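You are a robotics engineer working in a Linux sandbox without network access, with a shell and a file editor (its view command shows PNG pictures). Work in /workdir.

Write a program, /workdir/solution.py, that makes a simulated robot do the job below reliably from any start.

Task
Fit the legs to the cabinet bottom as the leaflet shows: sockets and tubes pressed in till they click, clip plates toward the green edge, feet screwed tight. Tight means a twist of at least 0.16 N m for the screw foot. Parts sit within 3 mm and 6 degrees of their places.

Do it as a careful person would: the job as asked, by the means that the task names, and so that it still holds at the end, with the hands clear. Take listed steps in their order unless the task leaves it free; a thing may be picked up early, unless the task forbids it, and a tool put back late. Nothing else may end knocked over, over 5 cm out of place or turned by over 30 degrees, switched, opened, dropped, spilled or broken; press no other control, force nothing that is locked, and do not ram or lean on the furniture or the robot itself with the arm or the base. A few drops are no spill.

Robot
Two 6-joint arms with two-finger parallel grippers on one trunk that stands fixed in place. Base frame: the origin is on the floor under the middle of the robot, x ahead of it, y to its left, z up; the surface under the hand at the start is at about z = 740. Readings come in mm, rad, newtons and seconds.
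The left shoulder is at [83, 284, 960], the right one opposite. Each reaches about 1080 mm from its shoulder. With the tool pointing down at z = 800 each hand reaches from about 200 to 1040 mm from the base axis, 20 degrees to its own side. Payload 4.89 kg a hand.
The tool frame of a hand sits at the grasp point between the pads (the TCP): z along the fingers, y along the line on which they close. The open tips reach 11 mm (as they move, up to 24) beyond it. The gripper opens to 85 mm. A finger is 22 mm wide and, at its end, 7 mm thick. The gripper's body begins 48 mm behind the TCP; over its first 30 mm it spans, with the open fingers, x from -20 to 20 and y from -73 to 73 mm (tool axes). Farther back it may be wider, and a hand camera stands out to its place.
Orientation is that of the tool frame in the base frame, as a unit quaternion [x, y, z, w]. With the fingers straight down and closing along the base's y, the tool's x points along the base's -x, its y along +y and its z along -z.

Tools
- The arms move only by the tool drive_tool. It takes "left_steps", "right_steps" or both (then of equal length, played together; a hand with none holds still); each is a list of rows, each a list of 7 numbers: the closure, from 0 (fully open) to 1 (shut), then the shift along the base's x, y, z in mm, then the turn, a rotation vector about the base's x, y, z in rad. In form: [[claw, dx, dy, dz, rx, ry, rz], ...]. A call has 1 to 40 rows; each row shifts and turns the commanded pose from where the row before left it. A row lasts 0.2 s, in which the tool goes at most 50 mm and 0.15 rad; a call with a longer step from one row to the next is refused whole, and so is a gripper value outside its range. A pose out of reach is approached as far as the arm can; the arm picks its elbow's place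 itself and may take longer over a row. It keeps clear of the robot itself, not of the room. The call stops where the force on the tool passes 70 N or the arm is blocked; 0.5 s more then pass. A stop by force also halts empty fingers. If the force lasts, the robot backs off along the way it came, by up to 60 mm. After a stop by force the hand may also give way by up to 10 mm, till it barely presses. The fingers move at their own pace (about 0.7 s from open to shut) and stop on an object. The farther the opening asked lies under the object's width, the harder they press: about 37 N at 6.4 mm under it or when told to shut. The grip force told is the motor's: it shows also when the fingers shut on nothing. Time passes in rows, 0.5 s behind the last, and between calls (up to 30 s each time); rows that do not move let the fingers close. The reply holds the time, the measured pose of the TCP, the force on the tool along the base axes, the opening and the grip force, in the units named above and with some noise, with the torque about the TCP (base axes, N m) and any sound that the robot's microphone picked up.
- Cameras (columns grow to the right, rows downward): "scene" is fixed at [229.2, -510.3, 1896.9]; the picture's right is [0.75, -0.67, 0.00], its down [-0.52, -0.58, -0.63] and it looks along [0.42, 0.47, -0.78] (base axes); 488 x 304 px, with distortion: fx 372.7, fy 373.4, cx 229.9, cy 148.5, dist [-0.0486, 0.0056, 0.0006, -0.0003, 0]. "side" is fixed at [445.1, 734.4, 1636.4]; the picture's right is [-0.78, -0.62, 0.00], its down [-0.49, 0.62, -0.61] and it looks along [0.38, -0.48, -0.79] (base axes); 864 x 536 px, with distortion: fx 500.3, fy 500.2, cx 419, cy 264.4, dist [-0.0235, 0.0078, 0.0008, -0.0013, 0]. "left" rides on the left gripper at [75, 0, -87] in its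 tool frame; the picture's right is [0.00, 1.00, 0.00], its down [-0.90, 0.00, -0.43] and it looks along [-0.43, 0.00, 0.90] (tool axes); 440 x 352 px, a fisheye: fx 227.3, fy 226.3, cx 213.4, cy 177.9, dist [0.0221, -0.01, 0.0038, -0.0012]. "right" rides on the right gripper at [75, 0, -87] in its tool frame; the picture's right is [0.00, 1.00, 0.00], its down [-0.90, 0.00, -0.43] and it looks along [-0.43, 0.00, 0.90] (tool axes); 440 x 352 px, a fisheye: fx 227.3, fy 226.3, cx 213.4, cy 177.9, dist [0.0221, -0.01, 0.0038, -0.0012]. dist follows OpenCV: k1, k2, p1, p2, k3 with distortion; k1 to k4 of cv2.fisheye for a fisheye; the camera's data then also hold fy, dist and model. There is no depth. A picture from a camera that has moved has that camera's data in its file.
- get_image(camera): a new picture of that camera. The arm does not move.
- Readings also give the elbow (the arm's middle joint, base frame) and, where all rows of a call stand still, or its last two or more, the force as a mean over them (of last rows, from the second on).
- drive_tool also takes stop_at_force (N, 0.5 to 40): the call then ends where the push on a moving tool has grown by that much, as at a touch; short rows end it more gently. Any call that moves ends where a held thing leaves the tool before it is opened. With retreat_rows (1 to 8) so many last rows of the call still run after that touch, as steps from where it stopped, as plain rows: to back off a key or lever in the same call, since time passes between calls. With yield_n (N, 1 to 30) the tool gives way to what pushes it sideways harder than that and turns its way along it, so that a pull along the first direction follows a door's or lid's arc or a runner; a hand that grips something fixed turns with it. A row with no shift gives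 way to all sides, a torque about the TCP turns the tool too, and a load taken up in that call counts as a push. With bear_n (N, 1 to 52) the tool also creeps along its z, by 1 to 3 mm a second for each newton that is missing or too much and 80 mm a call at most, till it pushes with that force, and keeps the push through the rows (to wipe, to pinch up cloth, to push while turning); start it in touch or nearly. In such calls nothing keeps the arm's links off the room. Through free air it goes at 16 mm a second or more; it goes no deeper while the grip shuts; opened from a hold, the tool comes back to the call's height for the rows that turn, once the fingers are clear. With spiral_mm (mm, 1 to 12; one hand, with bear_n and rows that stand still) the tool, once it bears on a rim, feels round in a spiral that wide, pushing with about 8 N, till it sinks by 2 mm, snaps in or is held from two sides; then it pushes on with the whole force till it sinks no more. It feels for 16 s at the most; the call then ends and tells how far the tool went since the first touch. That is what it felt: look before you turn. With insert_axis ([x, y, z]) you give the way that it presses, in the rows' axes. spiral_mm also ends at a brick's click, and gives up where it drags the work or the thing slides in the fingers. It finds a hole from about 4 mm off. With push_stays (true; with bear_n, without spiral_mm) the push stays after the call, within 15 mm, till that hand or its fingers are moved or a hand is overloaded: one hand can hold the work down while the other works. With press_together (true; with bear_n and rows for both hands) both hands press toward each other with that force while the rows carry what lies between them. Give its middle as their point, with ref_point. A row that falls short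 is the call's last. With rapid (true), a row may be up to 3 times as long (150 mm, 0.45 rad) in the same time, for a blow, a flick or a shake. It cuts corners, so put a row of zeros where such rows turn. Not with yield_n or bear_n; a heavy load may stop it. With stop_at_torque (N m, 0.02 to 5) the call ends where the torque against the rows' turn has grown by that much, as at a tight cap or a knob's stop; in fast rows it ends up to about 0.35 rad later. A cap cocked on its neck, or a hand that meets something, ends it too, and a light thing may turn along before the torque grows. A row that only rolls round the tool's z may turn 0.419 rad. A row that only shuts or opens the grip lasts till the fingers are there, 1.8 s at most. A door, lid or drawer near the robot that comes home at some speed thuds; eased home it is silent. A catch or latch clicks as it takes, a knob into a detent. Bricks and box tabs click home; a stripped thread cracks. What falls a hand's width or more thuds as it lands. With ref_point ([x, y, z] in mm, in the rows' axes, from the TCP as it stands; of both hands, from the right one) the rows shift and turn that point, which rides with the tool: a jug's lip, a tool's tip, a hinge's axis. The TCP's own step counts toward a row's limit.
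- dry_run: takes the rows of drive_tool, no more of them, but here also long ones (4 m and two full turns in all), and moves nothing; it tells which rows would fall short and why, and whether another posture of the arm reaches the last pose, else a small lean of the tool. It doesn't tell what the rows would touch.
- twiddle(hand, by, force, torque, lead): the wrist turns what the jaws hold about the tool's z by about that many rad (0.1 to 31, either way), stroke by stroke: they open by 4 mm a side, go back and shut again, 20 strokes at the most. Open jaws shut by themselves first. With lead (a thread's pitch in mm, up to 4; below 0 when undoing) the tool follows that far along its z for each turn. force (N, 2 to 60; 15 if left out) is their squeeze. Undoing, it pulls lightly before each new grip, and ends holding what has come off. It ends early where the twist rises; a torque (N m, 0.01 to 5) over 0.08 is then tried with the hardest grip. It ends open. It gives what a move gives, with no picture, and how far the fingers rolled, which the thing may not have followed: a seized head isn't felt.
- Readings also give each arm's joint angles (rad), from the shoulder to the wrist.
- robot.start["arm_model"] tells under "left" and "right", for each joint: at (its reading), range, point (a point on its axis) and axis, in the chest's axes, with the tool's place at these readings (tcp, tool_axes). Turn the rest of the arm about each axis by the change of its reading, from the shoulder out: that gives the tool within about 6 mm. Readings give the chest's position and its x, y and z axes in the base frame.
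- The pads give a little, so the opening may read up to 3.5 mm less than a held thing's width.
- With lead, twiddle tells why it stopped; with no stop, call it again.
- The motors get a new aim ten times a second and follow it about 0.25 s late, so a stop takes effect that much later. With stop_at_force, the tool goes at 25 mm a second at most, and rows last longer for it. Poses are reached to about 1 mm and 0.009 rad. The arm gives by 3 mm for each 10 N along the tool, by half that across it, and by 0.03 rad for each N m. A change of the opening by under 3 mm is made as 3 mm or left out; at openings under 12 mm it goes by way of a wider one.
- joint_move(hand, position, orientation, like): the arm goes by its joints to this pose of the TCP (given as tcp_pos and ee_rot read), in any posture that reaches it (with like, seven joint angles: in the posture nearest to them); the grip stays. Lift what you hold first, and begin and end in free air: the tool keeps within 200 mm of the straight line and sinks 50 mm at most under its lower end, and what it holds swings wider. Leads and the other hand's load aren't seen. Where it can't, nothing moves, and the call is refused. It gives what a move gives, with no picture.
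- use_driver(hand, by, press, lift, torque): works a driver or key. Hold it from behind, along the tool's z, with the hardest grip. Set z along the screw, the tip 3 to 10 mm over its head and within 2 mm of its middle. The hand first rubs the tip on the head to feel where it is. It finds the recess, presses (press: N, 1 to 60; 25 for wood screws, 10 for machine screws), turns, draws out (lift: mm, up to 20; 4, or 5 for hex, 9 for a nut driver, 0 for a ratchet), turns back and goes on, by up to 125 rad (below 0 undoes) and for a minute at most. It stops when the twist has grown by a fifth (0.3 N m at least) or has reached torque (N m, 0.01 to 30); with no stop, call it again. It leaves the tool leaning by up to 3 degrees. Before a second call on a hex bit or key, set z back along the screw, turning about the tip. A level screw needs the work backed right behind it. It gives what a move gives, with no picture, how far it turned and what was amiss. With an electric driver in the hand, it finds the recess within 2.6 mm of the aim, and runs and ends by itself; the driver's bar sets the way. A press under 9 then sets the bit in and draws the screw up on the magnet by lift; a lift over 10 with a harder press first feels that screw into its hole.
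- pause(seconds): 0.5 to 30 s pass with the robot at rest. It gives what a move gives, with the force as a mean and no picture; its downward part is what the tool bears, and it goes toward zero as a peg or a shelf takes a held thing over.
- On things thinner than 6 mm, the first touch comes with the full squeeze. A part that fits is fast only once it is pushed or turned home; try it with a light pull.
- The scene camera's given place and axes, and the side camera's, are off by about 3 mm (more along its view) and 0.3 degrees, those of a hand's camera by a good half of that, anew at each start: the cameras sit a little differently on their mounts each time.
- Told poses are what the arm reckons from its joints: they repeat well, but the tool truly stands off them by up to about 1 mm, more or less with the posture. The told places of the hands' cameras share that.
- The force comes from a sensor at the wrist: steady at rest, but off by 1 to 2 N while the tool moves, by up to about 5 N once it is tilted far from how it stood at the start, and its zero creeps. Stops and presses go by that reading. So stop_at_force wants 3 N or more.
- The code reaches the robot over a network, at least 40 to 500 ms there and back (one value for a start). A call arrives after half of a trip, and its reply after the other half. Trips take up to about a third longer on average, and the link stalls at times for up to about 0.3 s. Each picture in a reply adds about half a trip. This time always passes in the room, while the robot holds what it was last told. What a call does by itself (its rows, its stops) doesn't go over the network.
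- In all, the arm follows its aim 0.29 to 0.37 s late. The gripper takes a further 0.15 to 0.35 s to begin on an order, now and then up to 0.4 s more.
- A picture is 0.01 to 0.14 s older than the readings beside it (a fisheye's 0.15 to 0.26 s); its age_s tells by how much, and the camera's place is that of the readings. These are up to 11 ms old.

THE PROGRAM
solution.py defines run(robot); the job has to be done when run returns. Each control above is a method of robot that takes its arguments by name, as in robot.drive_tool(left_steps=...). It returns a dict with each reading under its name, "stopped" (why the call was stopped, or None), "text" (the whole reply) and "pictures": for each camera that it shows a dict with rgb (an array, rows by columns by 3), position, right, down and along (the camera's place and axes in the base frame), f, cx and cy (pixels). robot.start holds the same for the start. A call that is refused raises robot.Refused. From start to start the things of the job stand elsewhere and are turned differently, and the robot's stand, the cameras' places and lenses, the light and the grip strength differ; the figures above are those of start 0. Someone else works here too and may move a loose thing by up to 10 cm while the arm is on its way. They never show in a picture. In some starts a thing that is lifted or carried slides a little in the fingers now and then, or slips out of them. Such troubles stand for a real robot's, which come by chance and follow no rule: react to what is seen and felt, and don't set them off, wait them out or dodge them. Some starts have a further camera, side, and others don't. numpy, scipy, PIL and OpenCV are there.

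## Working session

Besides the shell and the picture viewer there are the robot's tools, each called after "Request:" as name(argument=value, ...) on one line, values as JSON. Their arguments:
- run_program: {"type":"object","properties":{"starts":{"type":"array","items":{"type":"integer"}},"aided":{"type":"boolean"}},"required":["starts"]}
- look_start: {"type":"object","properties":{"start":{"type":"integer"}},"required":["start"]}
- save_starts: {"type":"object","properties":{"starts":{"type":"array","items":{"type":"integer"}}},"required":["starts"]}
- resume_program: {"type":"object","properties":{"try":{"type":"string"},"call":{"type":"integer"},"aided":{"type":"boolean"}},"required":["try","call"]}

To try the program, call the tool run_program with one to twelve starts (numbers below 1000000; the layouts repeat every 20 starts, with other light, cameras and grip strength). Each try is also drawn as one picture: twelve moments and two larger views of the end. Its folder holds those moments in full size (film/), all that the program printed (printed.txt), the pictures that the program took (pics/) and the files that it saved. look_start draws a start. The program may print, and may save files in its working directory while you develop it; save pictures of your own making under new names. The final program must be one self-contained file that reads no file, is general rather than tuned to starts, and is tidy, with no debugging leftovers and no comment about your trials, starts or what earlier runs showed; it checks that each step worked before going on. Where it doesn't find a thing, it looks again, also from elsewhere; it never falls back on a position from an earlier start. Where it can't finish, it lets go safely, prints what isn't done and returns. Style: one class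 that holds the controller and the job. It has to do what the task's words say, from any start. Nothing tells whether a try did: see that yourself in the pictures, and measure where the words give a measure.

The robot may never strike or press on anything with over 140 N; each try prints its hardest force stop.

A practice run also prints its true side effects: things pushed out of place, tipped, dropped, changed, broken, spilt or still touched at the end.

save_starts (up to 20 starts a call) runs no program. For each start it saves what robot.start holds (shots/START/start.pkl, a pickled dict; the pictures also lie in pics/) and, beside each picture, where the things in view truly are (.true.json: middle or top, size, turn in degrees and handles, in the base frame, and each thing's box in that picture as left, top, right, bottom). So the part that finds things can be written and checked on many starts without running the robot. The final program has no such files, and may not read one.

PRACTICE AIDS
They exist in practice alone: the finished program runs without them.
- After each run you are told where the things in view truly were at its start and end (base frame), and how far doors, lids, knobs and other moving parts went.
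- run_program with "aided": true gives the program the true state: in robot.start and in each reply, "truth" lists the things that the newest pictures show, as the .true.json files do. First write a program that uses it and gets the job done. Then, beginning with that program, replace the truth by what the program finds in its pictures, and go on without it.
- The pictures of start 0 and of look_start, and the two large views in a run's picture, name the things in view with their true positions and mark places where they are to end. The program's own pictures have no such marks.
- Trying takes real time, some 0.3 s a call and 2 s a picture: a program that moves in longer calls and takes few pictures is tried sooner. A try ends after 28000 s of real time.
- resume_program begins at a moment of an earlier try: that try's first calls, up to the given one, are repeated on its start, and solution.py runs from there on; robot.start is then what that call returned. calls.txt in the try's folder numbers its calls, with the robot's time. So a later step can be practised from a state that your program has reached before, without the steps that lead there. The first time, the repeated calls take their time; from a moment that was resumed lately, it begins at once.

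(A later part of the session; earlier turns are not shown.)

```bash
cd /workdir && cat src/70_job.py; cat dev/debug_tail.py
```

```text
    # ------------------------------------------------------------------ finding the work

    def first_look(self):
        """Finds the panel and the table from high in front of the robot."""
        views = []
        for x, y in ((700, 0), (620, 120), (780, 60), (560, -20)):
            for hand, side in zip(HANDS, (1, -1)):
                start, goal = self.arms[hand].pose, np.array([x, y + side * 180, self.table + 310, 0, 0])
                self.set_opening(hand, FULL_OPENING)
                self.move(hand, np.r_[start[0], goal[1:]], goal)
                views.append(self.look(hand))
            if self.find_panel(views):
                self.map_room(views)
                return
        raise RuntimeError("the cabinet bottom isn't in sight")

    def survey(self, shift=(0, 0)):
        """Looks over the table from many sides and finds the panel and the loose parts anew."""
        first = not self.surveyed
        views = []
        for hand, side in zip(HANDS, (1, -1)):
            self.use(hand)
            self.set_opening(hand, FULL_OPENING)
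            yaw = np.arctan2(self.panel.rot[1, 0], self.panel.rot[0, 0])
            own = [self.look_from(hand, np.r_[self.panel.pos + self.panel.rot @ pose[:3], pose[3] + yaw, pose[4]])
                   for pose in (SURVEY_POSES + [*shift, 0, 0, 0]) * [1, side, 1, side, 1]]
            if first:
                self.calibrate(hand, own)
                own = [self.make_view(hand, view.picture) for view in own]
            views += own
        self.place_panel(views, first)
        if first:
            self.table = self.panel.pos[2] - PANEL_THICKNESS
            self.map_room(views)
        self.surveyed = True
        stacks = [self.stack(leg) for leg in self.legs if leg.fitted]
        self.loose = [part for part in self.find_parts(views, self.panel.pos, (450, 650))
                      if all(self.distance(stack, self.middle(part)) > 8 for stack in stacks)]

    def place_panel(self, views, first):
        """Finds the panel by its green edge, then exactly by its free holes and by the legs that it has."""
        before = self.panel
        if not self.find_panel(views[::len(SURVEY_POSES)]) or (
                not first and np.abs(self.corners(before.shape[0]) @ (self.panel.rot - before.rot).T
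                                     + self.panel.pos - before.pos).max() < 7):
            self.panel = before
        spots = [leg.spot for leg in self.legs if not leg.fitted]
        if spots:
            self.match_holes(views, spots, (8, 8, 4 if first else 0.01, 0.02), (14, 8, 4, 3))

    def stack(self, leg, kinds=None):
        """What is fitted on a leg as one thing, without the pegs that the panel hides."""
        boxes = np.vstack([SHAPES[kind] + np.r_[np.zeros(6), SEAT[kind], SEAT[kind]] for kind in kinds or leg.fitted])
        return self.make("leg", self.panel.pos + self.panel.rot @ [*leg.spot, 0], self.panel.rot, boxes[boxes[:, 7] > 0])

    def without(self, view, things):
        """A view in which these things, and what they hide, aren't seen."""
        seen = view.seen.copy()
        for thing in things:
            if np.all((self.corners(thing.shape[0], 4) @ thing.rot.T + thing.pos - view.origin) @ view.axes[:, 2] > 10):
                seen &= ~self.paint(view, thing, 3)
        return SimpleNamespace(**{**vars(view), "seen": seen})

    def others(self, *left_out):
        """The loose parts and the legs, but for these."""
        return ([part for part in self.loose if all(part is not thing for thing in left_out)]
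                + [self.stack(leg) for leg in self.legs if leg.fitted and all(leg is not thing for thing in left_out)])

    def check_loose(self, view):
        """Makes sure that the loose parts near a camera still stand where they were found."""
        for part in self.loose:
            if np.linalg.norm(self.middle(part) - view.origin) < 330 and (self.middle(part) - view.origin) @ view.axes[:, 2] > 60:
                mask = self.paint(view, part, 0)
                if (mask & view.seen).sum() > max(0.5 * mask.sum(), 60) and view.solid[mask & view.seen].mean() < self.FILL[part.kind]:
                    raise RuntimeError(f"a {part.kind} isn't where it was")

    FILL = {"socket": 0.7, "tube": 0.6, "clip": 0.3, "foot": 0.7}

    def find_in_hand(self, hand, view):
        """Measures how the held part lies between the pads; it may have slid or turned there."""
        arm = self.arms[hand]
        view, expected = self.without(view, self.others()), self.in_room(arm.held, view.tcp, view.tool)
        x, y, z = view.tool.T
        spin = expected.rot[:, 2] * (0.15 if expected.kind == "socket" else 0.005)
        middle = self.middle(expected)
        slides = np.array([np.r_[3 * x, 0, 0, 0], np.r_[3 * z, 0, 0, 0], np.r_[0.06 * np.cross(y, middle - view.tcp), 0.06 * y]])
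        play = [np.r_[0.3 * y, 0, 0, 0], np.r_[0, 0, 0, 0.003 * x], np.r_[0, 0, 0, spin]]
        best = self.make(expected.kind, expected.pos, expected.rot)
        best_share = self.fit(best, [view], [*(0.03 * slides), *play], (6, 4, 3, 2, 2))
        self.still = best_share
        for start in (0 * slides[0], *(2.5 * slides), *(-2.5 * slides)):
            turn = Rotation.from_rotvec(start[3:]).as_matrix()
            part = self.make(expected.kind, middle + turn @ (expected.pos - middle) + start[:3], turn @ expected.rot)
            share = self.fit(part, [view], [*slides, *play], (10, 6, 4, 3, 2, 2))
            if share > max(best_share + 0.03, self.still + 0.15):
                best, best_share = part, share
        self.note("in hand", hand, best_share, expected, best)
        if best_share < 0.3:
            raise RuntimeError(f"the {expected.kind} isn't seen between the pads")
        arm.held = self.in_hand(best, view.tcp, view.tool)
        return best

    def find_leg(self, hand, leg, views):
        """Measures a leg, or its holes, and corrects the panel's place by that; returns the way that the leg leans."""
        arm = self.arms[hand]
        self.panel.pos[2] = arm.level or self.panel.pos[2]
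        if not leg.fitted:
            if self.match_holes(views, [leg.spot], (3, 3, 1, 0.003), (9, 4, 2.5)) < 2:
                raise RuntimeError(f"the {leg.name} holes aren't where they were")
            arm.level = self.panel.pos[2]
            return UP
        stack = self.stack(leg)
        foot, lean = stack.pos.copy(), 0.008 * ("tube" in leg.fitted)
        freedom = [(2, 0, 0, 0, 0, 0), (0, 2, 0, 0, 0, 0), (0, 0, 0.3, 0, 0, 0)]
        freedom += [np.r_[np.cross(turn, self.middle(stack) - foot), turn] for turn in lean * np.eye(3)[:2]]
        share = self.fit(stack, [self.without(view, self.others(leg)) for view in views], freedom, (8, 5, 3, 2, 2))
        self.note("leg", leg, share, foot, stack)
        if share < 0.35:
            raise RuntimeError(f"the {leg.name} leg isn't where it was")
        self.panel.pos[:2] += (stack.pos - foot)[:2]
        return stack.rot[:, 2]

    # ------------------------------------------------------------------ the job

    def choose(self, kind, leg):
        """The best plan to bring a loose part to a leg. One that can't go there at once is first set on the panel."""
        target, rise = self.seated(kind, leg), ENTRY[kind] - SEAT[kind] + HOVER
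        parts = [part for part in self.loose if part.kind == kind]
        if not parts:
            raise RuntimeError(f"no loose {kind} is in sight")
        hands = HANDS if leg.spot[1] > 0 else HANDS[::-1]
        for hand in hands:
            plan = min((self.best_grasp(hand, part, GRIPS[kind], target, rise) for part in parts),
                       key=lambda plan: plan.cost + (np.linalg.norm(plan.part.pos - target.pos) / 200) ** 2)
            if plan.pose is not None:
                return plan
        for hand in hands:
            for place in self.free_places(kind, hand):
                plan = min((self.best_grasp(hand, part, grip, place, LIFT) for part in parts
                            for grip in (GRIPS[kind], *RING_GRIPS * (kind == "clip"))
                            if np.linalg.norm(part.pos - self.panel.pos) > 100), key=lambda plan: plan.cost, default=None)
                if plan is not None and plan.pose is not None:
                    self.pick(plan)
                    self.put_down(hand, place)
                    return self.choose(kind, leg)
        raise RuntimeError(f"no hand can take a {kind} as it lies")

    def free_places(self, kind, hand):
        """Places between the legs where a part can be set down and taken again."""
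        side = 1 if hand == "left" else -1
        places = [self.make(kind, self.panel.pos + self.panel.rot @ [-30, side * y, 0], self.panel.rot @ self.about_z(-side * yaw))
                  for y in (70, 0, -70) for yaw in (0.3, 0.0)]
        return [place for place in places if all(self.distance(part, place.pos + 10 * UP) > 50 for part in self.loose)]

    def pick(self, plan):
        """Takes a loose part and lifts it, after looking from above and from close by that it is still there."""
        hand, part, arm = plan.hand, plan.part, self.arms[plan.hand]
        self.use(hand)
        near = self.shifted(plan.pose, back=APPROACH)
        high = self.shifted(near, max(self.table + 180 - near[2], 0) * UP)
        corners = self.route(hand, high)
        self.move(hand, *(corners or [arm.pose]))
        self.set_opening(hand, plan.opening)
        self.check_loose(self.look(hand))
        self.travel(hand, near)
        view = self.look(hand)
        self.check_loose(view)
        before = self.make(part.kind, part.pos, part.rot)
        share = self.fit(part, [self.without(view, self.others(part))], self.on_top(part, 3, 0.1), (10, 6, 4, 3, 2, 2))
        self.note("pick", plan, share, before, part)
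        if share < 0.35 or np.linalg.norm(part.pos - before.pos) > 6:
            raise RuntimeError(f"the {part.kind} isn't where it was")
        pose = min(self.grasps(part, plan.grip), key=lambda pose: np.abs(pose[3:] - plan.pose[3:]).sum())
        self.move(hand, self.shifted(pose, back=APPROACH - 15))
        if self.feel(hand, pose, 4) and np.linalg.norm(arm.pose[:3] - pose[:3]) > 3:
            self.move(hand, self.shifted(pose, back=APPROACH))
            raise RuntimeError(f"the fingers met something on their way to the {part.kind}")
        self.set_opening(hand, 0)
        arm.held, arm.held_width = self.in_hand(part, *self.reading(hand)), plan.grip.width
        arm.held.pos[1] -= (arm.held.pos + arm.held.rot @ plan.grip.anchor)[1]
        if not self.holds(hand):
            arm.held = None
            self.set_opening(hand, plan.opening)
            self.move(hand, self.shifted(pose, back=APPROACH))
            raise RuntimeError(f"the jaws didn't close on the {part.kind}")
        self.loose = [thing for thing in self.loose if thing is not part]
        self.move(hand, self.shifted(pose, LIFT * UP))

    def hold_over(self, hand, target, rise):
        """The hand pose that has the held part at a target, from which it can be raised by that much."""
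        arm = self.arms[hand]
        cost, pose = self.best_hold(hand, arm.held, arm.held_width, target, rise)
        if not np.isfinite(cost):
            raise RuntimeError(f"the {arm.held.kind} can't be brought to its place as it is held")
        return pose

    def put_down(self, hand, place):
        """Stands the held part on a free place and lets go of it."""
        arm = self.arms[hand]
        self.travel(hand, self.shifted(self.hold_over(hand, place, LIFT), LIFT * UP))
        self.find_in_hand(hand, self.look(hand))
        pose = self.hold_over(hand, place, LIFT)
        self.move(hand, self.shifted(pose, 8 * UP))
        self.feel(hand, self.shifted(pose, -8 * UP), 1.5)
        part = self.in_room(arm.held, *self.reading(hand))
        self.loose.append(self.make(part.kind, [*part.pos[:2], place.pos[2]], place.rot))
        self.release(hand)

    def line_up(self, hand, leg):
        """Shows the held part beside its leg and measures both; returns the hand poses at its entry and at rest."""
        arm, kind = self.arms[hand], self.arms[hand].held.kind
        rise = ENTRY[kind] - SEAT[kind] + HOVER
        over = self.shifted(self.hold_over(hand, self.seated(kind, leg), rise), rise * UP)
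        across = self.tool_axes(over)[:, 1]
        across *= np.sign(across @ (self.panel.pos - over[:3]))
        back = (arm.base - over[:3]) * [1, 1, 0] / np.linalg.norm((arm.base - over[:3])[:2])
        self.travel(hand, *(self.shifted(over, side * across + pull * back) for pull in (0, 30, 60) for side in (75, -75)))
        view = self.look(hand)
        axis = self.find_leg(hand, leg, [self.without(view, [self.find_in_hand(hand, view)])])
        poses = []
        for height in (ENTRY[kind], REST[kind]):
            target = self.seated(kind, leg, height)
            target.pos[:2] += axis[:2] * height
            poses.append(min(self.holds_at(arm.held, target), key=lambda pose: abs(pose[3] - over[3])))
        self.travel(hand, self.shifted(poses[0], HOVER * UP))
        self.move(hand, self.shifted(poses[0], 5 * UP))
        return poses

    def set_in(self, hand, leg):
        """Lowers the held part into or onto its leg, feeling for the way in, and presses sockets and tubes home."""
        arm, kind = self.arms[hand], self.arms[hand].held.kind
        entry, rest = self.line_up(hand, leg)
        snaps, clicked = kind in ("socket", "tube"), False
        way = (rest - entry)[:3] / (entry[2] - rest[2])
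        on_rim = self.lower(hand, 10 * way, 1.2) and arm.pose[2] > entry[2] - 3
        if on_rim:
            clicked = self.bear_down(hand, PRESS if kind == "socket" else 8, spiral_mm=4)
        if arm.pose[2] > entry[2] - 2:
            self.move(hand, self.shifted(entry, HOVER * UP))
            raise RuntimeError(f"the {kind} didn't go into its place")
        if not clicked:
            if arm.pose[2] > rest[2] + 8:
                self.lower(hand, (arm.pose[2] - rest[2] - 5) * way, 3)
            self.lower(hand, min(arm.pose[2] - rest[2] + 8, 16) * way, 1.2)
            if snaps:
                clicked = self.bear_down(hand, PRESS)
        self.note("set", hand, leg, on_rim, clicked, entry, rest)
        if arm.pose[2] > rest[2] + 4:
            self.move(hand, self.shifted(entry, HOVER * UP))
            raise RuntimeError(f"the {kind} stuck on its way down")
        return clicked or not snaps

    def fit_part(self, kind, leg):
        if kind not in leg.fitted:
            hand = next((hand for hand in HANDS if self.holds(hand)), None)
            if hand is None:
                plan = self.choose(kind, leg)
                self.pick(plan)
                hand = plan.hand
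            leg.fast = self.set_in(hand, leg)
            leg.fitted.append(kind)
            self.release(hand)
            self.check_part(kind, leg, self.look(hand))
        if kind == "foot":
            self.screw(leg)

    def check_part(self, kind, leg, view):
        part = self.stack(leg, [kind])
        part.kind, before = kind, part.pos.copy()
        share = self.fit(part, [self.without(view, self.others(leg))], np.diag([0.7, 0.7, 4, 0, 0, 0.1])[[0, 1, 2, 5]])
        self.note("check", leg, share, before, part)

    def stroke_poses(self, leg, height):
        """The hand, and its poses at falling yaw, for the longest clear turn of a foot whose middle is at this height."""
        best = (-np.inf, None, None)
        foot = self.seated("foot", leg, height)
        grasps = self.grasps(foot, GRIPS["foot"])
        for hand in (HANDS if leg.spot[1] > 0 else HANDS[::-1]):
            for pitch in np.array([0, 5, 10, 15, 20]) * DEG:
                poses = grasps[np.isclose(grasps[:, 4], pitch)][::-1]
                gap, slack = self.clearance(hand, [poses, self.shifted(poses, 25 * UP)], GRIPS["foot"].width + RELEASE)
                clear = (gap.reshape(2, -1).min(0) > 4) & (slack.reshape(2, -1).min(0) > 10)
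                for run in np.split(np.arange(len(poses)), np.flatnonzero(np.diff(clear)) + 1):
                    run = run[max(len(run) - 25, 0) // 2:][:25]
                    score = len(run) - pitch / DEG
                    if clear[run[0]] and len(run) > 3 and score > best[0]:
                        best = (score, hand, poses[run])
            if best[1] is not None:
                return best[1:]
        raise RuntimeError(f"no hand can turn the {leg.name} foot")

    def twist(self, hand):
        return self.reply[hand + "_ft_torque"][2]

    def screw(self, leg):
        """Turns a foot down its thread stroke by stroke, till the twist that it bears shows that it is tight."""
        hand, poses = self.stroke_poses(leg, REST["foot"])
        arm, width = self.arms[hand], GRIPS["foot"].width
        self.use(hand)
        self.set_opening(hand, width + RELEASE)
        self.travel(hand, self.shifted(poses[0], 35 * UP))
        offset, turned = np.zeros(3), 0.0
        arc = np.vstack([poses[:1]] + [self.line(a, b, 40) for a, b in zip(poses, poses[1:])])
        while turned < 7 * 2 * np.pi:
            sunk = min(turned * THREAD_PITCH / (2 * np.pi), REST["foot"] - SEAT["foot"])
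            start = self.shifted(arc[0], offset - sunk * UP)
            if self.feel(hand, start, 4):
                raise RuntimeError(f"the fingers met the {leg.name} foot")
            idle = np.array(self.reply[hand + "_contact_force"]), self.twist(hand)
            self.set_opening(hand, 0)
            if abs(arm.opening - width) > 4:
                raise RuntimeError(f"the jaws didn't close on the {leg.name} foot")
            gripped = self.reply[hand + "_contact_force"] - idle[0]
            path = self.shifted(arc, offset - sunk * UP)
            path[:, 2] -= np.minimum((arc[0, 3] - arc[:, 3]) * (THREAD_PITCH / (2 * np.pi) + 1), (arc[0, 3] - arc[:, 3]) * THREAD_PITCH / (2 * np.pi) + 1)
            stopped = self.drive(hand, path[1:], 2, stop_at_torque=0.1)
            turned += arc[0, 3] - arm.pose[3]
            self.note("stroke", hand, turned, gripped, self.reply[hand + "_contact_force"] - idle[0], self.twist(hand) - idle[1], stopped)
            tight = False
            while self.twist(hand) - idle[1] > 0.1 and arm.pose[3] > arc[-1, 3] and not tight:
                self.drive(hand, [self.along(path, arm.pose[3] - 1.2 * DEG)], 3)
                turned += 1.2 * DEG
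                tight = self.twist(hand) - idle[1] > TIGHT
            self.note("tight", hand, turned, self.twist(hand) - idle[1])
            if tight:
                self.release(hand)
                return
            self.set_opening(hand, width + RELEASE)
            back = path[path[:, 3] > arm.pose[3]][::-1]
            back[:, 2] = arm.pose[2]
            if self.drive(hand, back, 2):
                raise RuntimeError(f"the {hand} hand was stopped as it turned back")
        raise RuntimeError(f"the {leg.name} foot doesn't get tight")

    @staticmethod
    def along(path, yaw):
        return np.array([np.interp(-yaw, -path[:, 3], column) for column in path.T])

    def recover(self, attempt):
        """After a setback: keeps a part that is still held, else frees the hands and looks at everything again."""
        if any(self.holds(hand) for hand in HANDS):
            return
        for hand in HANDS:
            self.arms[hand].held = None
        self.survey(((0, 0), (-60, 60), (60, 40), (-90, -80))[attempt % 4])

    def note(self, *facts):
        pass

    def run(self):
        self.first_look()
        self.survey()
        for kind in SEAT:
            for leg in self.legs:
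                if kind == "clip" and leg.spot[0] > 0:
                    continue
                for attempt in range(PART_TRIES):
                    try:
                        self.fit_part(kind, leg)
                        break
                    except RuntimeError as setback:
                        print(f"{leg.name} {kind}: {setback}")
                        self.recover(attempt)
                else:
                    return
        for hand in HANDS:
            self.park(hand)


import pickle, time, traceback
class Spy:
    def __init__(s, r): s.r = r; s.start = r.start; s.Refused = r.Refused; s.truth = []; s.n = 0; s.log = open('calls.log', 'w')
    def get_image(s, **k):
        s.n += 1; r = s.r.get_image(**k); s.truth = r.get('truth', []); return r
    def drive_tool(s, **k):
        s.n += 1; r = s.r.drive_tool(**k); h = 'left' if 'left_steps' in k else 'right'
        e = (Rotation.from_quat(r[h + '_ee_rot']) * Rotation.from_quat([0, 1, 0, 0]).inv()).as_euler('ZYX', degrees=True)
        extra = [l for l in r['text'].split('\n') if not l.startswith(('time_s', 'left_', 'right_', 'chest ', 'left joints', 'right joints'))]
        print(s.n, r['time_s'], h[0], len(k[h + '_steps']), {a: b for a, b in k.items() if 'steps' not in a and 'axis' not in a} or '', r[h + '_tcp_pos'], e.round(1), 'F', r[h + '_contact_force'], 'T', r[h + '_ft_torque'][2], 'w', r[h + '_width'], r[h + '_gripper_force'], extra or '', file=s.log, flush=True)
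        return r
class Debug(LegFitter):
    def say(s, *a): print(s.robot.n, *a, file=s.robot.log, flush=True)
    def true(s, t):
        c = [q for q in s.robot.truth if t.kind in q['name']]
        if not c: return 'no truth'
        m = s.middle(t) + (t.rot @ [-6, 0, 0] if t.kind == 'clip' else 0)
        q = min(c, key=lambda q: np.linalg.norm(m - q['centre']))
        yaw = np.degrees(np.arctan2(t.rot[1, 0], t.rot[0, 0])) - 90 - q['yaw']
        return 'err %s yaw %.1f tilt %.1f/%s' % ((m - q['centre']).round(1), s.wrap(yaw, {'socket': 90, 'clip': 360}.get(t.kind, 1e-3)), np.degrees(np.arccos(min(1, t.rot[2, 2]))), q['tilt'])
    def look(s, hand):
        v = super().look(hand); a = s.arms[hand]
        pickle.dump(dict(picture=v.picture, truth=s.robot.truth, hand=hand, arms=s.arms, panel=s.panel, loose=s.loose, legs=s.legs, table=s.table, walls=s.walls, stands=s.stands, span=s.table_span), open('look%04d.pkl' % s.robot.n, 'wb'))
        return v
    def survey(s, *a):
        super().survey(*a); s.say('SURVEY', s.panel.pos.round(1), s.table_span.round().ravel(), [(p.kind[0], *p.pos[:2].round().astype(int).tolist(), round(p.share, 2)) for p in s.loose])
    def recover(s, *a):
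        s.say('SETBACK', traceback.format_exc().strip().split('\n')[-1]); print('  at call', s.robot.n); super().recover(*a)
    def note(s, what, *f):
        rv = lambda a, b: np.degrees(Rotation.from_matrix(b.rot @ a.rot.T).as_rotvec()).round(1)
        if what == 'pick': s.say('PICK', f[3].kind, f[0].hand, 'w', f[0].grip.width, np.degrees(f[0].pose[3:]).round(), 'share %.2f' % f[1], 'moved', (f[3].pos - f[2].pos).round(1), s.true(f[3]))
        elif what == 'in hand': s.say('HAND', f[2].kind, 'share %.2f/%.2f' % (s.still, f[1]), *(('moved', (f[3].pos - f[2].pos).round(1), rv(f[2], f[3]), s.true(f[3]), '| prior', s.true(f[2])) if f[3] else ()))
        elif what == 'leg': s.say('LEG', f[0].name, 'share %.2f' % f[1], 'moved', (f[3].pos - f[2]).round(1), 'at', f[3].pos.round(1), 'lean', (f[3].rot[:2, 2] * 130).round(1))
        elif what == 'set': s.say('SET', s.arms[f[0]].held.kind, f[1].name, 'rim', f[2], 'click', f[3], 'off', (s.arms[f[0]].pose - f[5])[:3].round(1))
        elif what == 'check': s.say('CHECK', f[3].kind, 'share %.2f' % f[1], (f[3].pos - f[2]).round(1), 'yaw %.1f' % np.degrees(np.arctan2(f[3].rot[1, 0], f[3].rot[0, 0])))
        else: s.say(what.upper(), *[np.round(x, 2) if isinstance(x, (float, np.ndarray)) else x for x in f])
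def run(robot):
    t = time.time(); d = Debug(Spy(robot)); d.run(); print('calls', d.robot.n, 'sim', d.reply['time_s'], 'real %.0f' % (time.time() - t))
```

Request:
run_program(starts=[0,8], aided=true)

```text
start 0: the program ran to its end; ended at 547 s after 228 calls; force stops 0; side effects: lg clip0 is still touched; picture: runs/011_start0/film.png
truly, at the start (base frame, mm): kickboard clip middle [968.0, 532.0, 749.0], turned -88.0 degrees; kickboard clip middle [864.0, -144.0, 749.0], turned -79.0 degrees; peg socket middle [774.0, 475.0, 760.0], turned -91.0 degrees; leg tube middle [971.0, 435.0, 802.0], turned -89.0 degrees; screw foot middle [684.0, 480.0, 760.0], turned -69.0 degrees; peg socket middle [767.0, -133.0, 760.0], turned -99.0 degrees; leg tube middle [940.0, -131.0, 802.0], turned -124.0 degrees; screw foot middle [658.0, -148.0, 760.0], turned -100.0 degrees; peg socket middle [758.0, 618.0, 760.0], turned -83.0 degrees; leg tube middle [843.0, 612.0, 802.0], turned -128.0 degrees; screw foot middle [668.0, 584.0, 760.0], turned -74.0 degrees; peg socket middle [765.0, -257.0, 760.0], turned -101.0 degrees; leg tube middle [852.0, -272.0, 802.0], turned -93.0 degrees; screw foot middle [648.0, -256.0, 760.0], turned -88.0 degrees; cabinet bottom panel middle [794.0, 175.0, 749.0], turned -90.0 degrees
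truly, at the end (base frame, mm): kickboard clip middle [705.0, 362.0, 917.0], turned -89.0 degrees; kickboard clip middle [864.0, -144.0, 749.0], turned -79.0 degrees; peg socket middle [878.0, 361.0, 768.0], turned -90.0 degrees; leg tube middle [878.0, 361.0, 826.0], turned -89.0 degrees; screw foot middle [684.0, 480.0, 760.0], turned -69.0 degrees; peg socket middle [876.0, -19.0, 768.0], turned -90.0 degrees; leg tube middle [876.0, -19.0, 826.0], turned -114.0 degrees; screw foot middle [658.0, -148.0, 760.0], turned -100.0 degrees; peg socket middle [714.0, 362.0, 768.0], turned -90.0 degrees; leg tube middle [714.0, 362.0, 826.0], turned -128.0 degrees; screw foot middle [668.0, 584.0, 760.0], turned -74.0 degrees; peg socket middle [712.0, -18.0, 768.0], turned 0.0 degrees; leg tube middle [712.0, -18.0, 826.0], turned -23.0 degrees; screw foot middle [648.0, -256.0, 760.0], turned -88.0 degrees; cabinet bottom panel middle [794.0, 172.0, 749.0], turned -90.0 degrees
front left clip: the clip stuck on its way down
  at call 220
front left clip: the clip stuck on its way down
  at call 228
front left clip: the clip can't be brought to its place as it is held
  at call 228
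front left clip: the clip can't be brought to its place as it is held
  at call 228
front left clip: the clip can't be brought to its place as it is held
  at call 228
front left clip: the clip can't be brought to its place as it is held
  at call 228
calls 228 sim 546.5 real 481

start 8: the program ran to its end; ended at 591 s after 273 calls; force stops 0; side effects: lg clip0 is still touched; picture: runs/011_start8/film.png
truly, at the start (base frame, mm): kickboard clip middle [857.0, 544.0, 749.0], turned -129.0 degrees; kickboard clip middle [927.0, -214.0, 749.0], turned -60.0 degrees; peg socket middle [763.0, 492.0, 760.0], turned -65.0 degrees; leg tube middle [890.0, 479.0, 802.0], turned -87.0 degrees; screw foot middle [662.0, 508.0, 760.0], turned -94.0 degrees; peg socket middle [747.0, -153.0, 760.0], turned -95.0 degrees; leg tube middle [857.0, -120.0, 802.0], turned -93.0 degrees; screw foot middle [641.0, -132.0, 760.0], turned -90.0 degrees; peg socket middle [844.0, 628.0, 760.0], turned -86.0 degrees; leg tube middle [1025.0, 572.0, 802.0], turned -85.0 degrees; screw foot middle [656.0, 602.0, 760.0], turned -94.0 degrees; peg socket middle [741.0, -255.0, 760.0], turned -109.0 degrees; leg tube middle [1024.0, -119.0, 802.0], turned -92.0 degrees; screw foot middle [625.0, -236.0, 760.0], turned -105.0 degrees; cabinet bottom panel middle [794.0, 175.0, 749.0], turned -90.0 degrees
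truly, at the end (base frame, mm): kickboard clip middle [703.0, 361.0, 921.0], turned -91.0 degrees; kickboard clip middle [927.0, -214.0, 749.0], turned -60.0 degrees; peg socket middle [878.0, 357.0, 768.0], turned -91.0 degrees; leg tube middle [878.0, 357.0, 826.0], turned -88.0 degrees; screw foot middle [662.0, 508.0, 760.0], turned -94.0 degrees; peg socket middle [870.0, -23.0, 768.0], turned -91.0 degrees; leg tube middle [870.0, -23.0, 826.0], turned -83.0 degrees; screw foot middle [641.0, -132.0, 760.0], turned -90.0 degrees; peg socket middle [714.0, 361.0, 768.0], turned -91.0 degrees; leg tube middle [714.0, 361.0, 826.0], turned -95.0 degrees; screw foot middle [656.0, 602.0, 760.0], turned -94.0 degrees; peg socket middle [706.0, -19.0, 768.0], turned -91.0 degrees; leg tube middle [706.0, -19.0, 826.0], turned -82.0 degrees; screw foot middle [625.0, -236.0, 760.0], turned -105.0 degrees; cabinet bottom panel middle [791.0, 169.0, 749.0], turned -91.0 degrees; leg leaflet middle [1096.0, 285.0, 873.0], turned -76.0 degrees
front left clip: the clip stuck on its way down
  at call 228
front left clip: the clip stuck on its way down
  at call 239
front left clip: the clip stuck on its way down
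  at call 247
front left clip: the clip stuck on its way down
  at call 257
front left clip: the clip stuck on its way down
  at call 265
front left clip: the clip stuck on its way down
  at call 273
calls 273 sim 590.6 real 556
```

```bash
cd /workdir && grep -E '^[0-9]+ [A-Z]' runs/011_start0/calls.log; echo; sed -n '/PICK clip/,$p' runs/011_start0/calls.log | cut -c1-260
```

```text
30 SURVEY [793.5 174.7 758.8] [ 569. -420. 1269.  770.] [('f', 657, -148, 0.92), ('f', 647, -255, 0.91), ('s', 764, -256, 0.91), ('s', 766, -133, 0.9), ('f', 668, 584, 0.87), ('t', 939, -131, 0.87), ('s', 758, 618, 0.86), ('f', 684, 479, 0.86), ('t', 851, -272, 0.83), ('t', 843, 612, 0.81), ('t', 971, 434, 0.79), ('s', 774, 475, 0.75), ('c', 870, -143, 0.69), ('c', 976, 532, 0.68)]
36 PICK socket left w 41.5 [-1.  0.] share 0.94 moved [0.8 0.1 0.1] err [ 1.1 -0.3  0.2] yaw -0.2 tilt 0.0/0
42 HAND socket share 0.39/0.74 moved [ 1.  -0.1 -0. ] [-0.   0.3  0.2] err [ 1.8 -0.6 -0.2] yaw 0.0 tilt 0.3/0 | prior err [ 0.8 -0.5 -0.2] yaw -0.2 tilt 0.2/0
47 SET socket rear left rim False click True off [ 1.5  0.4 -6.1]
51 CHECK socket share 0.94 [ 0.1  0.  -0.4] yaw 0.1
56 PICK socket left w 41.5 [7. 5.] share 0.90 moved [ 1.2 -0.2 -0.1] err [ 1.3 -0.2  0.2] yaw 0.2 tilt 0.0/0
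62 HAND socket share 0.59/0.97 moved [ 0.9 -0.1 -0.2] [-0.   0.1  0.1] err [ 2.3 -1.  -0.4] yaw -0.1 tilt 0.1/0 | prior err [ 1.4 -0.8 -0.2] yaw -0.1 tilt 0.1/0
68 SET socket front left rim True click True off [ 1.1  0.2 -5.4]
72 CHECK socket share 0.94 [ 0.4  0.  -0.2] yaw -0.0
78 PICK socket right w 41.5 [-9.  5.] share 0.89 moved [ 0.8 -0.4  0. ] err [-0.4 -0.1  0.7] yaw 0.5 tilt 0.0/0
85 HAND socket share 0.43/0.63 moved [ 0.9  0.  -0. ] [ 0.  -0.1 -0.6] err [0.3 0.2 0.8] yaw -0.4 tilt 0.2/0 | prior err [-0.5  0.2  0.8] yaw 0.2 tilt 0.2/0
94 SET socket rear right rim True click True off [ 4.2 -3.8 -5.5]
98 CHECK socket share 0.93 [-0.2 -3.4 -1. ] yaw -0.4
103 PICK socket right w 41.5 [-101.   25.] share 0.81 moved [ 0.1 -1.  -0.3] err [-1.1 -0.3  0.7] yaw -0.2 tilt 0.0/0
109 HAND socket share 0.56/0.89 moved [ 1.1 -0.  -0.1] [-0.  -0.  -0.1] err [ 1.7 -0.1  0.4] yaw 0.1 tilt 0.2/0 | prior err [ 0.6 -0.1  0.5] yaw 0.2 tilt 0.2/0
113 SET socket front right rim True click True off [ 0.7  0.7 -4.5]
116 CHECK socket share 0.88 [ 0.3  0.5 -0.2] yaw -0.1
122 PICK tube left w 33.5 [ 0. 10.] share 0.77 moved [ 0.6 -0.2  0.1] err [ 0.9 -1.  -0.2] yaw -0.0 tilt 0.0/0
128 HAND tube share 0.58/0.83 moved [ 0.3 -0.   1.9] [ 0.  -0.7  0. ] err [-0.3 -0.9  1.6] yaw -0.0 tilt 0.6/0 | prior err [ 0.2 -0.9 -0.3] yaw 0.0 tilt 0.2/0
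128 LEG rear left share 0.93 moved [ 1.1 -0.5 -0. ] at [877.5 360.6 758.4] lean [0. 0.]
134 SET tube rear left rim False click True off [ 0.4 -0.4 -0.6]
138 CHECK tube share 0.52 [-0.1 -0.2  1.1] yaw -1.0
143 PICK tube left w 33.5 [0. 0.] share 0.77 moved [0.1 0.  0.1] err [ 0.5 -0.4 -0.4] yaw 0.0 tilt 0.0/0
149 HAND tube share 0.56/0.86 moved [0.4 0.  1.9] [ 0.  -0.3  0. ] err [ 0.4 -1.   1.7] yaw -0.0 tilt 0.3/0 | prior err [ 0.4 -1.1 -0.3] yaw 0.0 tilt 0.4/0
149 LEG front left share 0.93 moved [ 0.4  0.3 -0. ] at [713.9 361.3 758.4] lean [0. 0.]
155 SET tube front left rim False click True off [ 0.8 -0.3  3.4]
159 CHECK tube share 0.50 [0.1 0.1 0.7] yaw 0.7
165 PICK tube right w 33.5 [ 0. 10.] share 0.77 moved [0.4 0.4 0. ] err [-0.5  0.3 -0.3] yaw 0.0 tilt 0.0/0
171 HAND tube share 0.58/0.83 moved [-0.1 -0.3  2. ] [ 0.  -0.7 -0. ] err [-1.2  0.4  2.2] yaw -0.0 tilt 0.7/0 | prior err [-0.3  0.8  0.2] yaw -0.0 tilt 0.1/0
171 LEG rear right share 0.92 moved [-2.   0.2 -0.1] at [875.  -18.8 758.6] lean [0. 0.]
177 SET tube rear right rim False click True off [-0.3 -0.1 -1.1]
181 CHECK tube share 0.53 [-0.2  0.1  0.7] yaw 1.0
186 PICK tube right w 33.5 [-50.  20.] share 0.86 moved [ 0.8 -0.4 -0.1] err [-0.4  0.1  0.1] yaw 0.0 tilt 0.0/0
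192 HAND tube share 0.64/0.91 moved [ 0.3 -0.4  1.6] [ 0.1 -0.8 -0.1] err [-1.5  0.2  1.5] yaw 0.0 tilt 0.5/0 | prior err [-0.9  0.7 -0.2] yaw 0.0 tilt 0.4/0
192 LEG front right share 0.94 moved [ 0.2  0.6 -0. ] at [711.2 -17.8 758.6] lean [0. 0.]
198 SET tube front right rim False click True off [ 0.7  0.3 -1.1]
202 CHECK tube share 0.56 [-0.1  0.   1. ] yaw 0.3
208 PICK clip left w 44 [ 2. 15.] share 0.77 moved [ 1.1 -0.  -0.1] err [ 2.7 -0.3  0.1] yaw -0.5 tilt 0.0/0
214 HAND clip share 0.28/0.61 moved [ 2.8  0.1 -0.4] [-0.  -1.3  0. ] err [ 4.8 -0.2 -0.1] yaw -0.3 tilt 1.4/0 | prior err [ 2.2 -0.3  0.4] yaw -0.3 tilt 0.3/0
214 LEG front left share 0.88 moved [ 2.6 -0.7  0.1] at [714.7 361.5 758.4] lean [-0.   0.1]
219 SET clip front left rim False click False off [-0.   0.  82.3]
220 SETBACK RuntimeError: the clip stuck on its way down
222 HAND clip share 0.10/0.64 moved [ 1.1  0.1 10.9] [ -0.  -19.9   0. ] err [ 3.7 -1.  -0.1] yaw -1.1 tilt 19.7/19 | prior err [ 5.2 -1.1 -8.4] yaw -1.2 tilt 0.3/19
222 LEG front left share 0.87 moved [-0. -0.  0.] at [714.7 361.4 758.4] lean [-0.1 -0.1]
227 SET clip front left rim False click False off [-0.1 -0.  90.3]
228 SETBACK RuntimeError: the clip stuck on its way down
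228 SETBACK RuntimeError: the clip can't be brought to its place as it is held
228 SETBACK RuntimeError: the clip can't be brought to its place as it is held
228 SETBACK RuntimeError: the clip can't be brought to its place as it is held
228 SETBACK RuntimeError: the clip can't be brought to its place as it is held

208 PICK clip left w 44 [ 2. 15.] share 0.77 moved [ 1.1 -0.  -0.1] err [ 2.7 -0.3  0.1] yaw -0.5 tilt 0.0/0
209 502.9 l 4  [928.8, 530.5, 819.5] [  1.6 -15.1  -0.2] F [0.1, 0.3, 0.0] T -0.02 w 70.1 0.0 
210 507.2 l 16 {'stop_at_force': 4.0} [943.3, 530.4, 766.8] [  1.6 -15.1  -0.2] F [-0.2, -0.3, 0.1] T 0.0 w 70.1 0.1 
211 509.4 l 3  [943.3, 530.5, 767.0] [  1.6 -15.1  -0.2] F [-0.2, -0.5, 0.2] T 0.01 w 44.2 37.2 
212 511.3 l 4  [943.6, 530.6, 791.5] [  1.6 -15.1  -0.2] F [-0.3, 0.1, -0.3] T -0.02 w 44.2 36.8 
213 515.9 l 18  [678.6, 287.0, 933.1] [ -0.4 -15.2   0. ] F [-0.2, 0.2, -0.6] T -0.02 w 44.2 36.5 
214 HAND clip share 0.28/0.61 moved [ 2.8  0.1 -0.4] [-0.  -1.3  0. ] err [ 4.8 -0.2 -0.1] yaw -0.3 tilt 1.4/0 | prior err [ 2.2 -0.3  0.4] yaw -0.3 tilt 0.3/0
214 LEG front left share 0.88 moved [ 2.6 -0.7  0.1] at [714.7 361.5 758.4] lean [-0.   0.1]
215 519.2 l 8  [679.1, 361.4, 934.1] [ -0.2 -13.9  -0.1] F [-0.4, -0.5, -0.4] T 0.01 w 44.2 36.9 
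216 521.1 l 4  [678.8, 361.6, 921.4] [ -0.2 -13.6   0.1] F [0.0, -0.1, -0.3] T 0.0 w 44.2 36.1 
217 524.4 l 11 {'stop_at_force': 4.0} [679.8, 361.6, 913.2] [ -0.2 -14.    0.1] F [0.9, 0.0, 2.9] T 0.01 w 44.2 36.2 
218 526.6 l 33 {'stop_at_force': 4.0} [680.1, 361.4, 900.6] [ -0.2 -13.9  -0.1] F [0.0, 0.1, -1.0] T -0.03 w 44.2 36.2 ["stopped in row 7 (left hand): the force on the tool changed by as much as was asked; the commanded pose now lies on the row's line, as far 
219 528.8 l 16 {'stop_at_force': 4.0} [680.2, 361.6, 898.5] [ -0.1 -13.8   0. ] F [0.6, 0.0, 1.6] T 0.0 w 44.2 36.6 ["stopped in row 7 (left hand): the force on the tool changed by as much as was asked; the commanded pose now lies on the row's line, as far alo
219 SET clip front left rim False click False off [-0.   0.  82.3]
220 530.6 l 4  [679.3, 361.6, 934.4] [ -0.1 -13.7   0. ] F [0.0, 0.1, -0.7] T -0.03 w 44.2 36.8 
220 SETBACK RuntimeError: the clip stuck on its way down
221 532.7 l 5  [678.9, 286.3, 933.6] [ -0.1 -13.7   0. ] F [0.2, 0.3, 0.2] T -0.02 w 44.2 36.4 
222 HAND clip share 0.10/0.64 moved [ 1.1  0.1 10.9] [ -0.  -19.9   0. ] err [ 3.7 -1.  -0.1] yaw -1.1 tilt 19.7/19 | prior err [ 5.2 -1.1 -8.4] yaw -1.2 tilt 0.3/19
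222 LEG front left share 0.87 moved [-0. -0.  0.] at [714.7 361.4 758.4] lean [-0.1 -0.1]
223 536.2 l 9  [685.8, 361.3, 933.9] [-0.1  6.2  0.2] F [0.2, 0.7, 0.1] T 0.01 w 44.2 36.8 
224 538.0 l 4  [686.2, 361.2, 921.7] [-0.1  6.2  0.2] F [0.0, 0.4, -0.3] T 0.01 w 44.2 37.0 
225 541.3 l 11 {'stop_at_force': 4.0} [686.4, 361.4, 912.5] [0.  6.  0.2] F [1.6, 1.7, 2.3] T 0.03 w 44.2 36.1 
226 543.0 l 33 {'stop_at_force': 4.0} [687.2, 361.6, 906.9] [-0.1  6.2  0.2] F [1.5, 0.6, -0.9] T 0.01 w 44.2 36.6 ["stopped in row 4 (left hand): the force on the tool changed by as much as was asked; the commanded pose now lies on the row's line, as far alon
227 544.6 l 16 {'stop_at_force': 4.0} [687.0, 361.6, 906.8] [-0.1  5.7  0.2] F [1.5, 0.2, -0.8] T 0.0 w 44.2 35.8 ["stopped in row 4 (left hand): the force on the tool changed by as much as was asked; the commanded pose now lies on the row's line, as far along
227 SET clip front left rim False click False off [-0.1 -0.  90.3]
228 546.5 l 4  [685.7, 361.4, 934.9] [-0.1  6.1 -0.1] F [-0.1, 0.4, -0.8] T -0.01 w 44.2 36.3 
228 SETBACK RuntimeError: the clip stuck on its way down
228 SETBACK RuntimeError: the clip can't be brought to its place as it is held
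228 SETBACK RuntimeError: the clip can't be brought to its place as it is held
228 SETBACK RuntimeError: the clip can't be brought to its place as it is held
228 SETBACK RuntimeError: the clip can't be brought to its place as it is held
```

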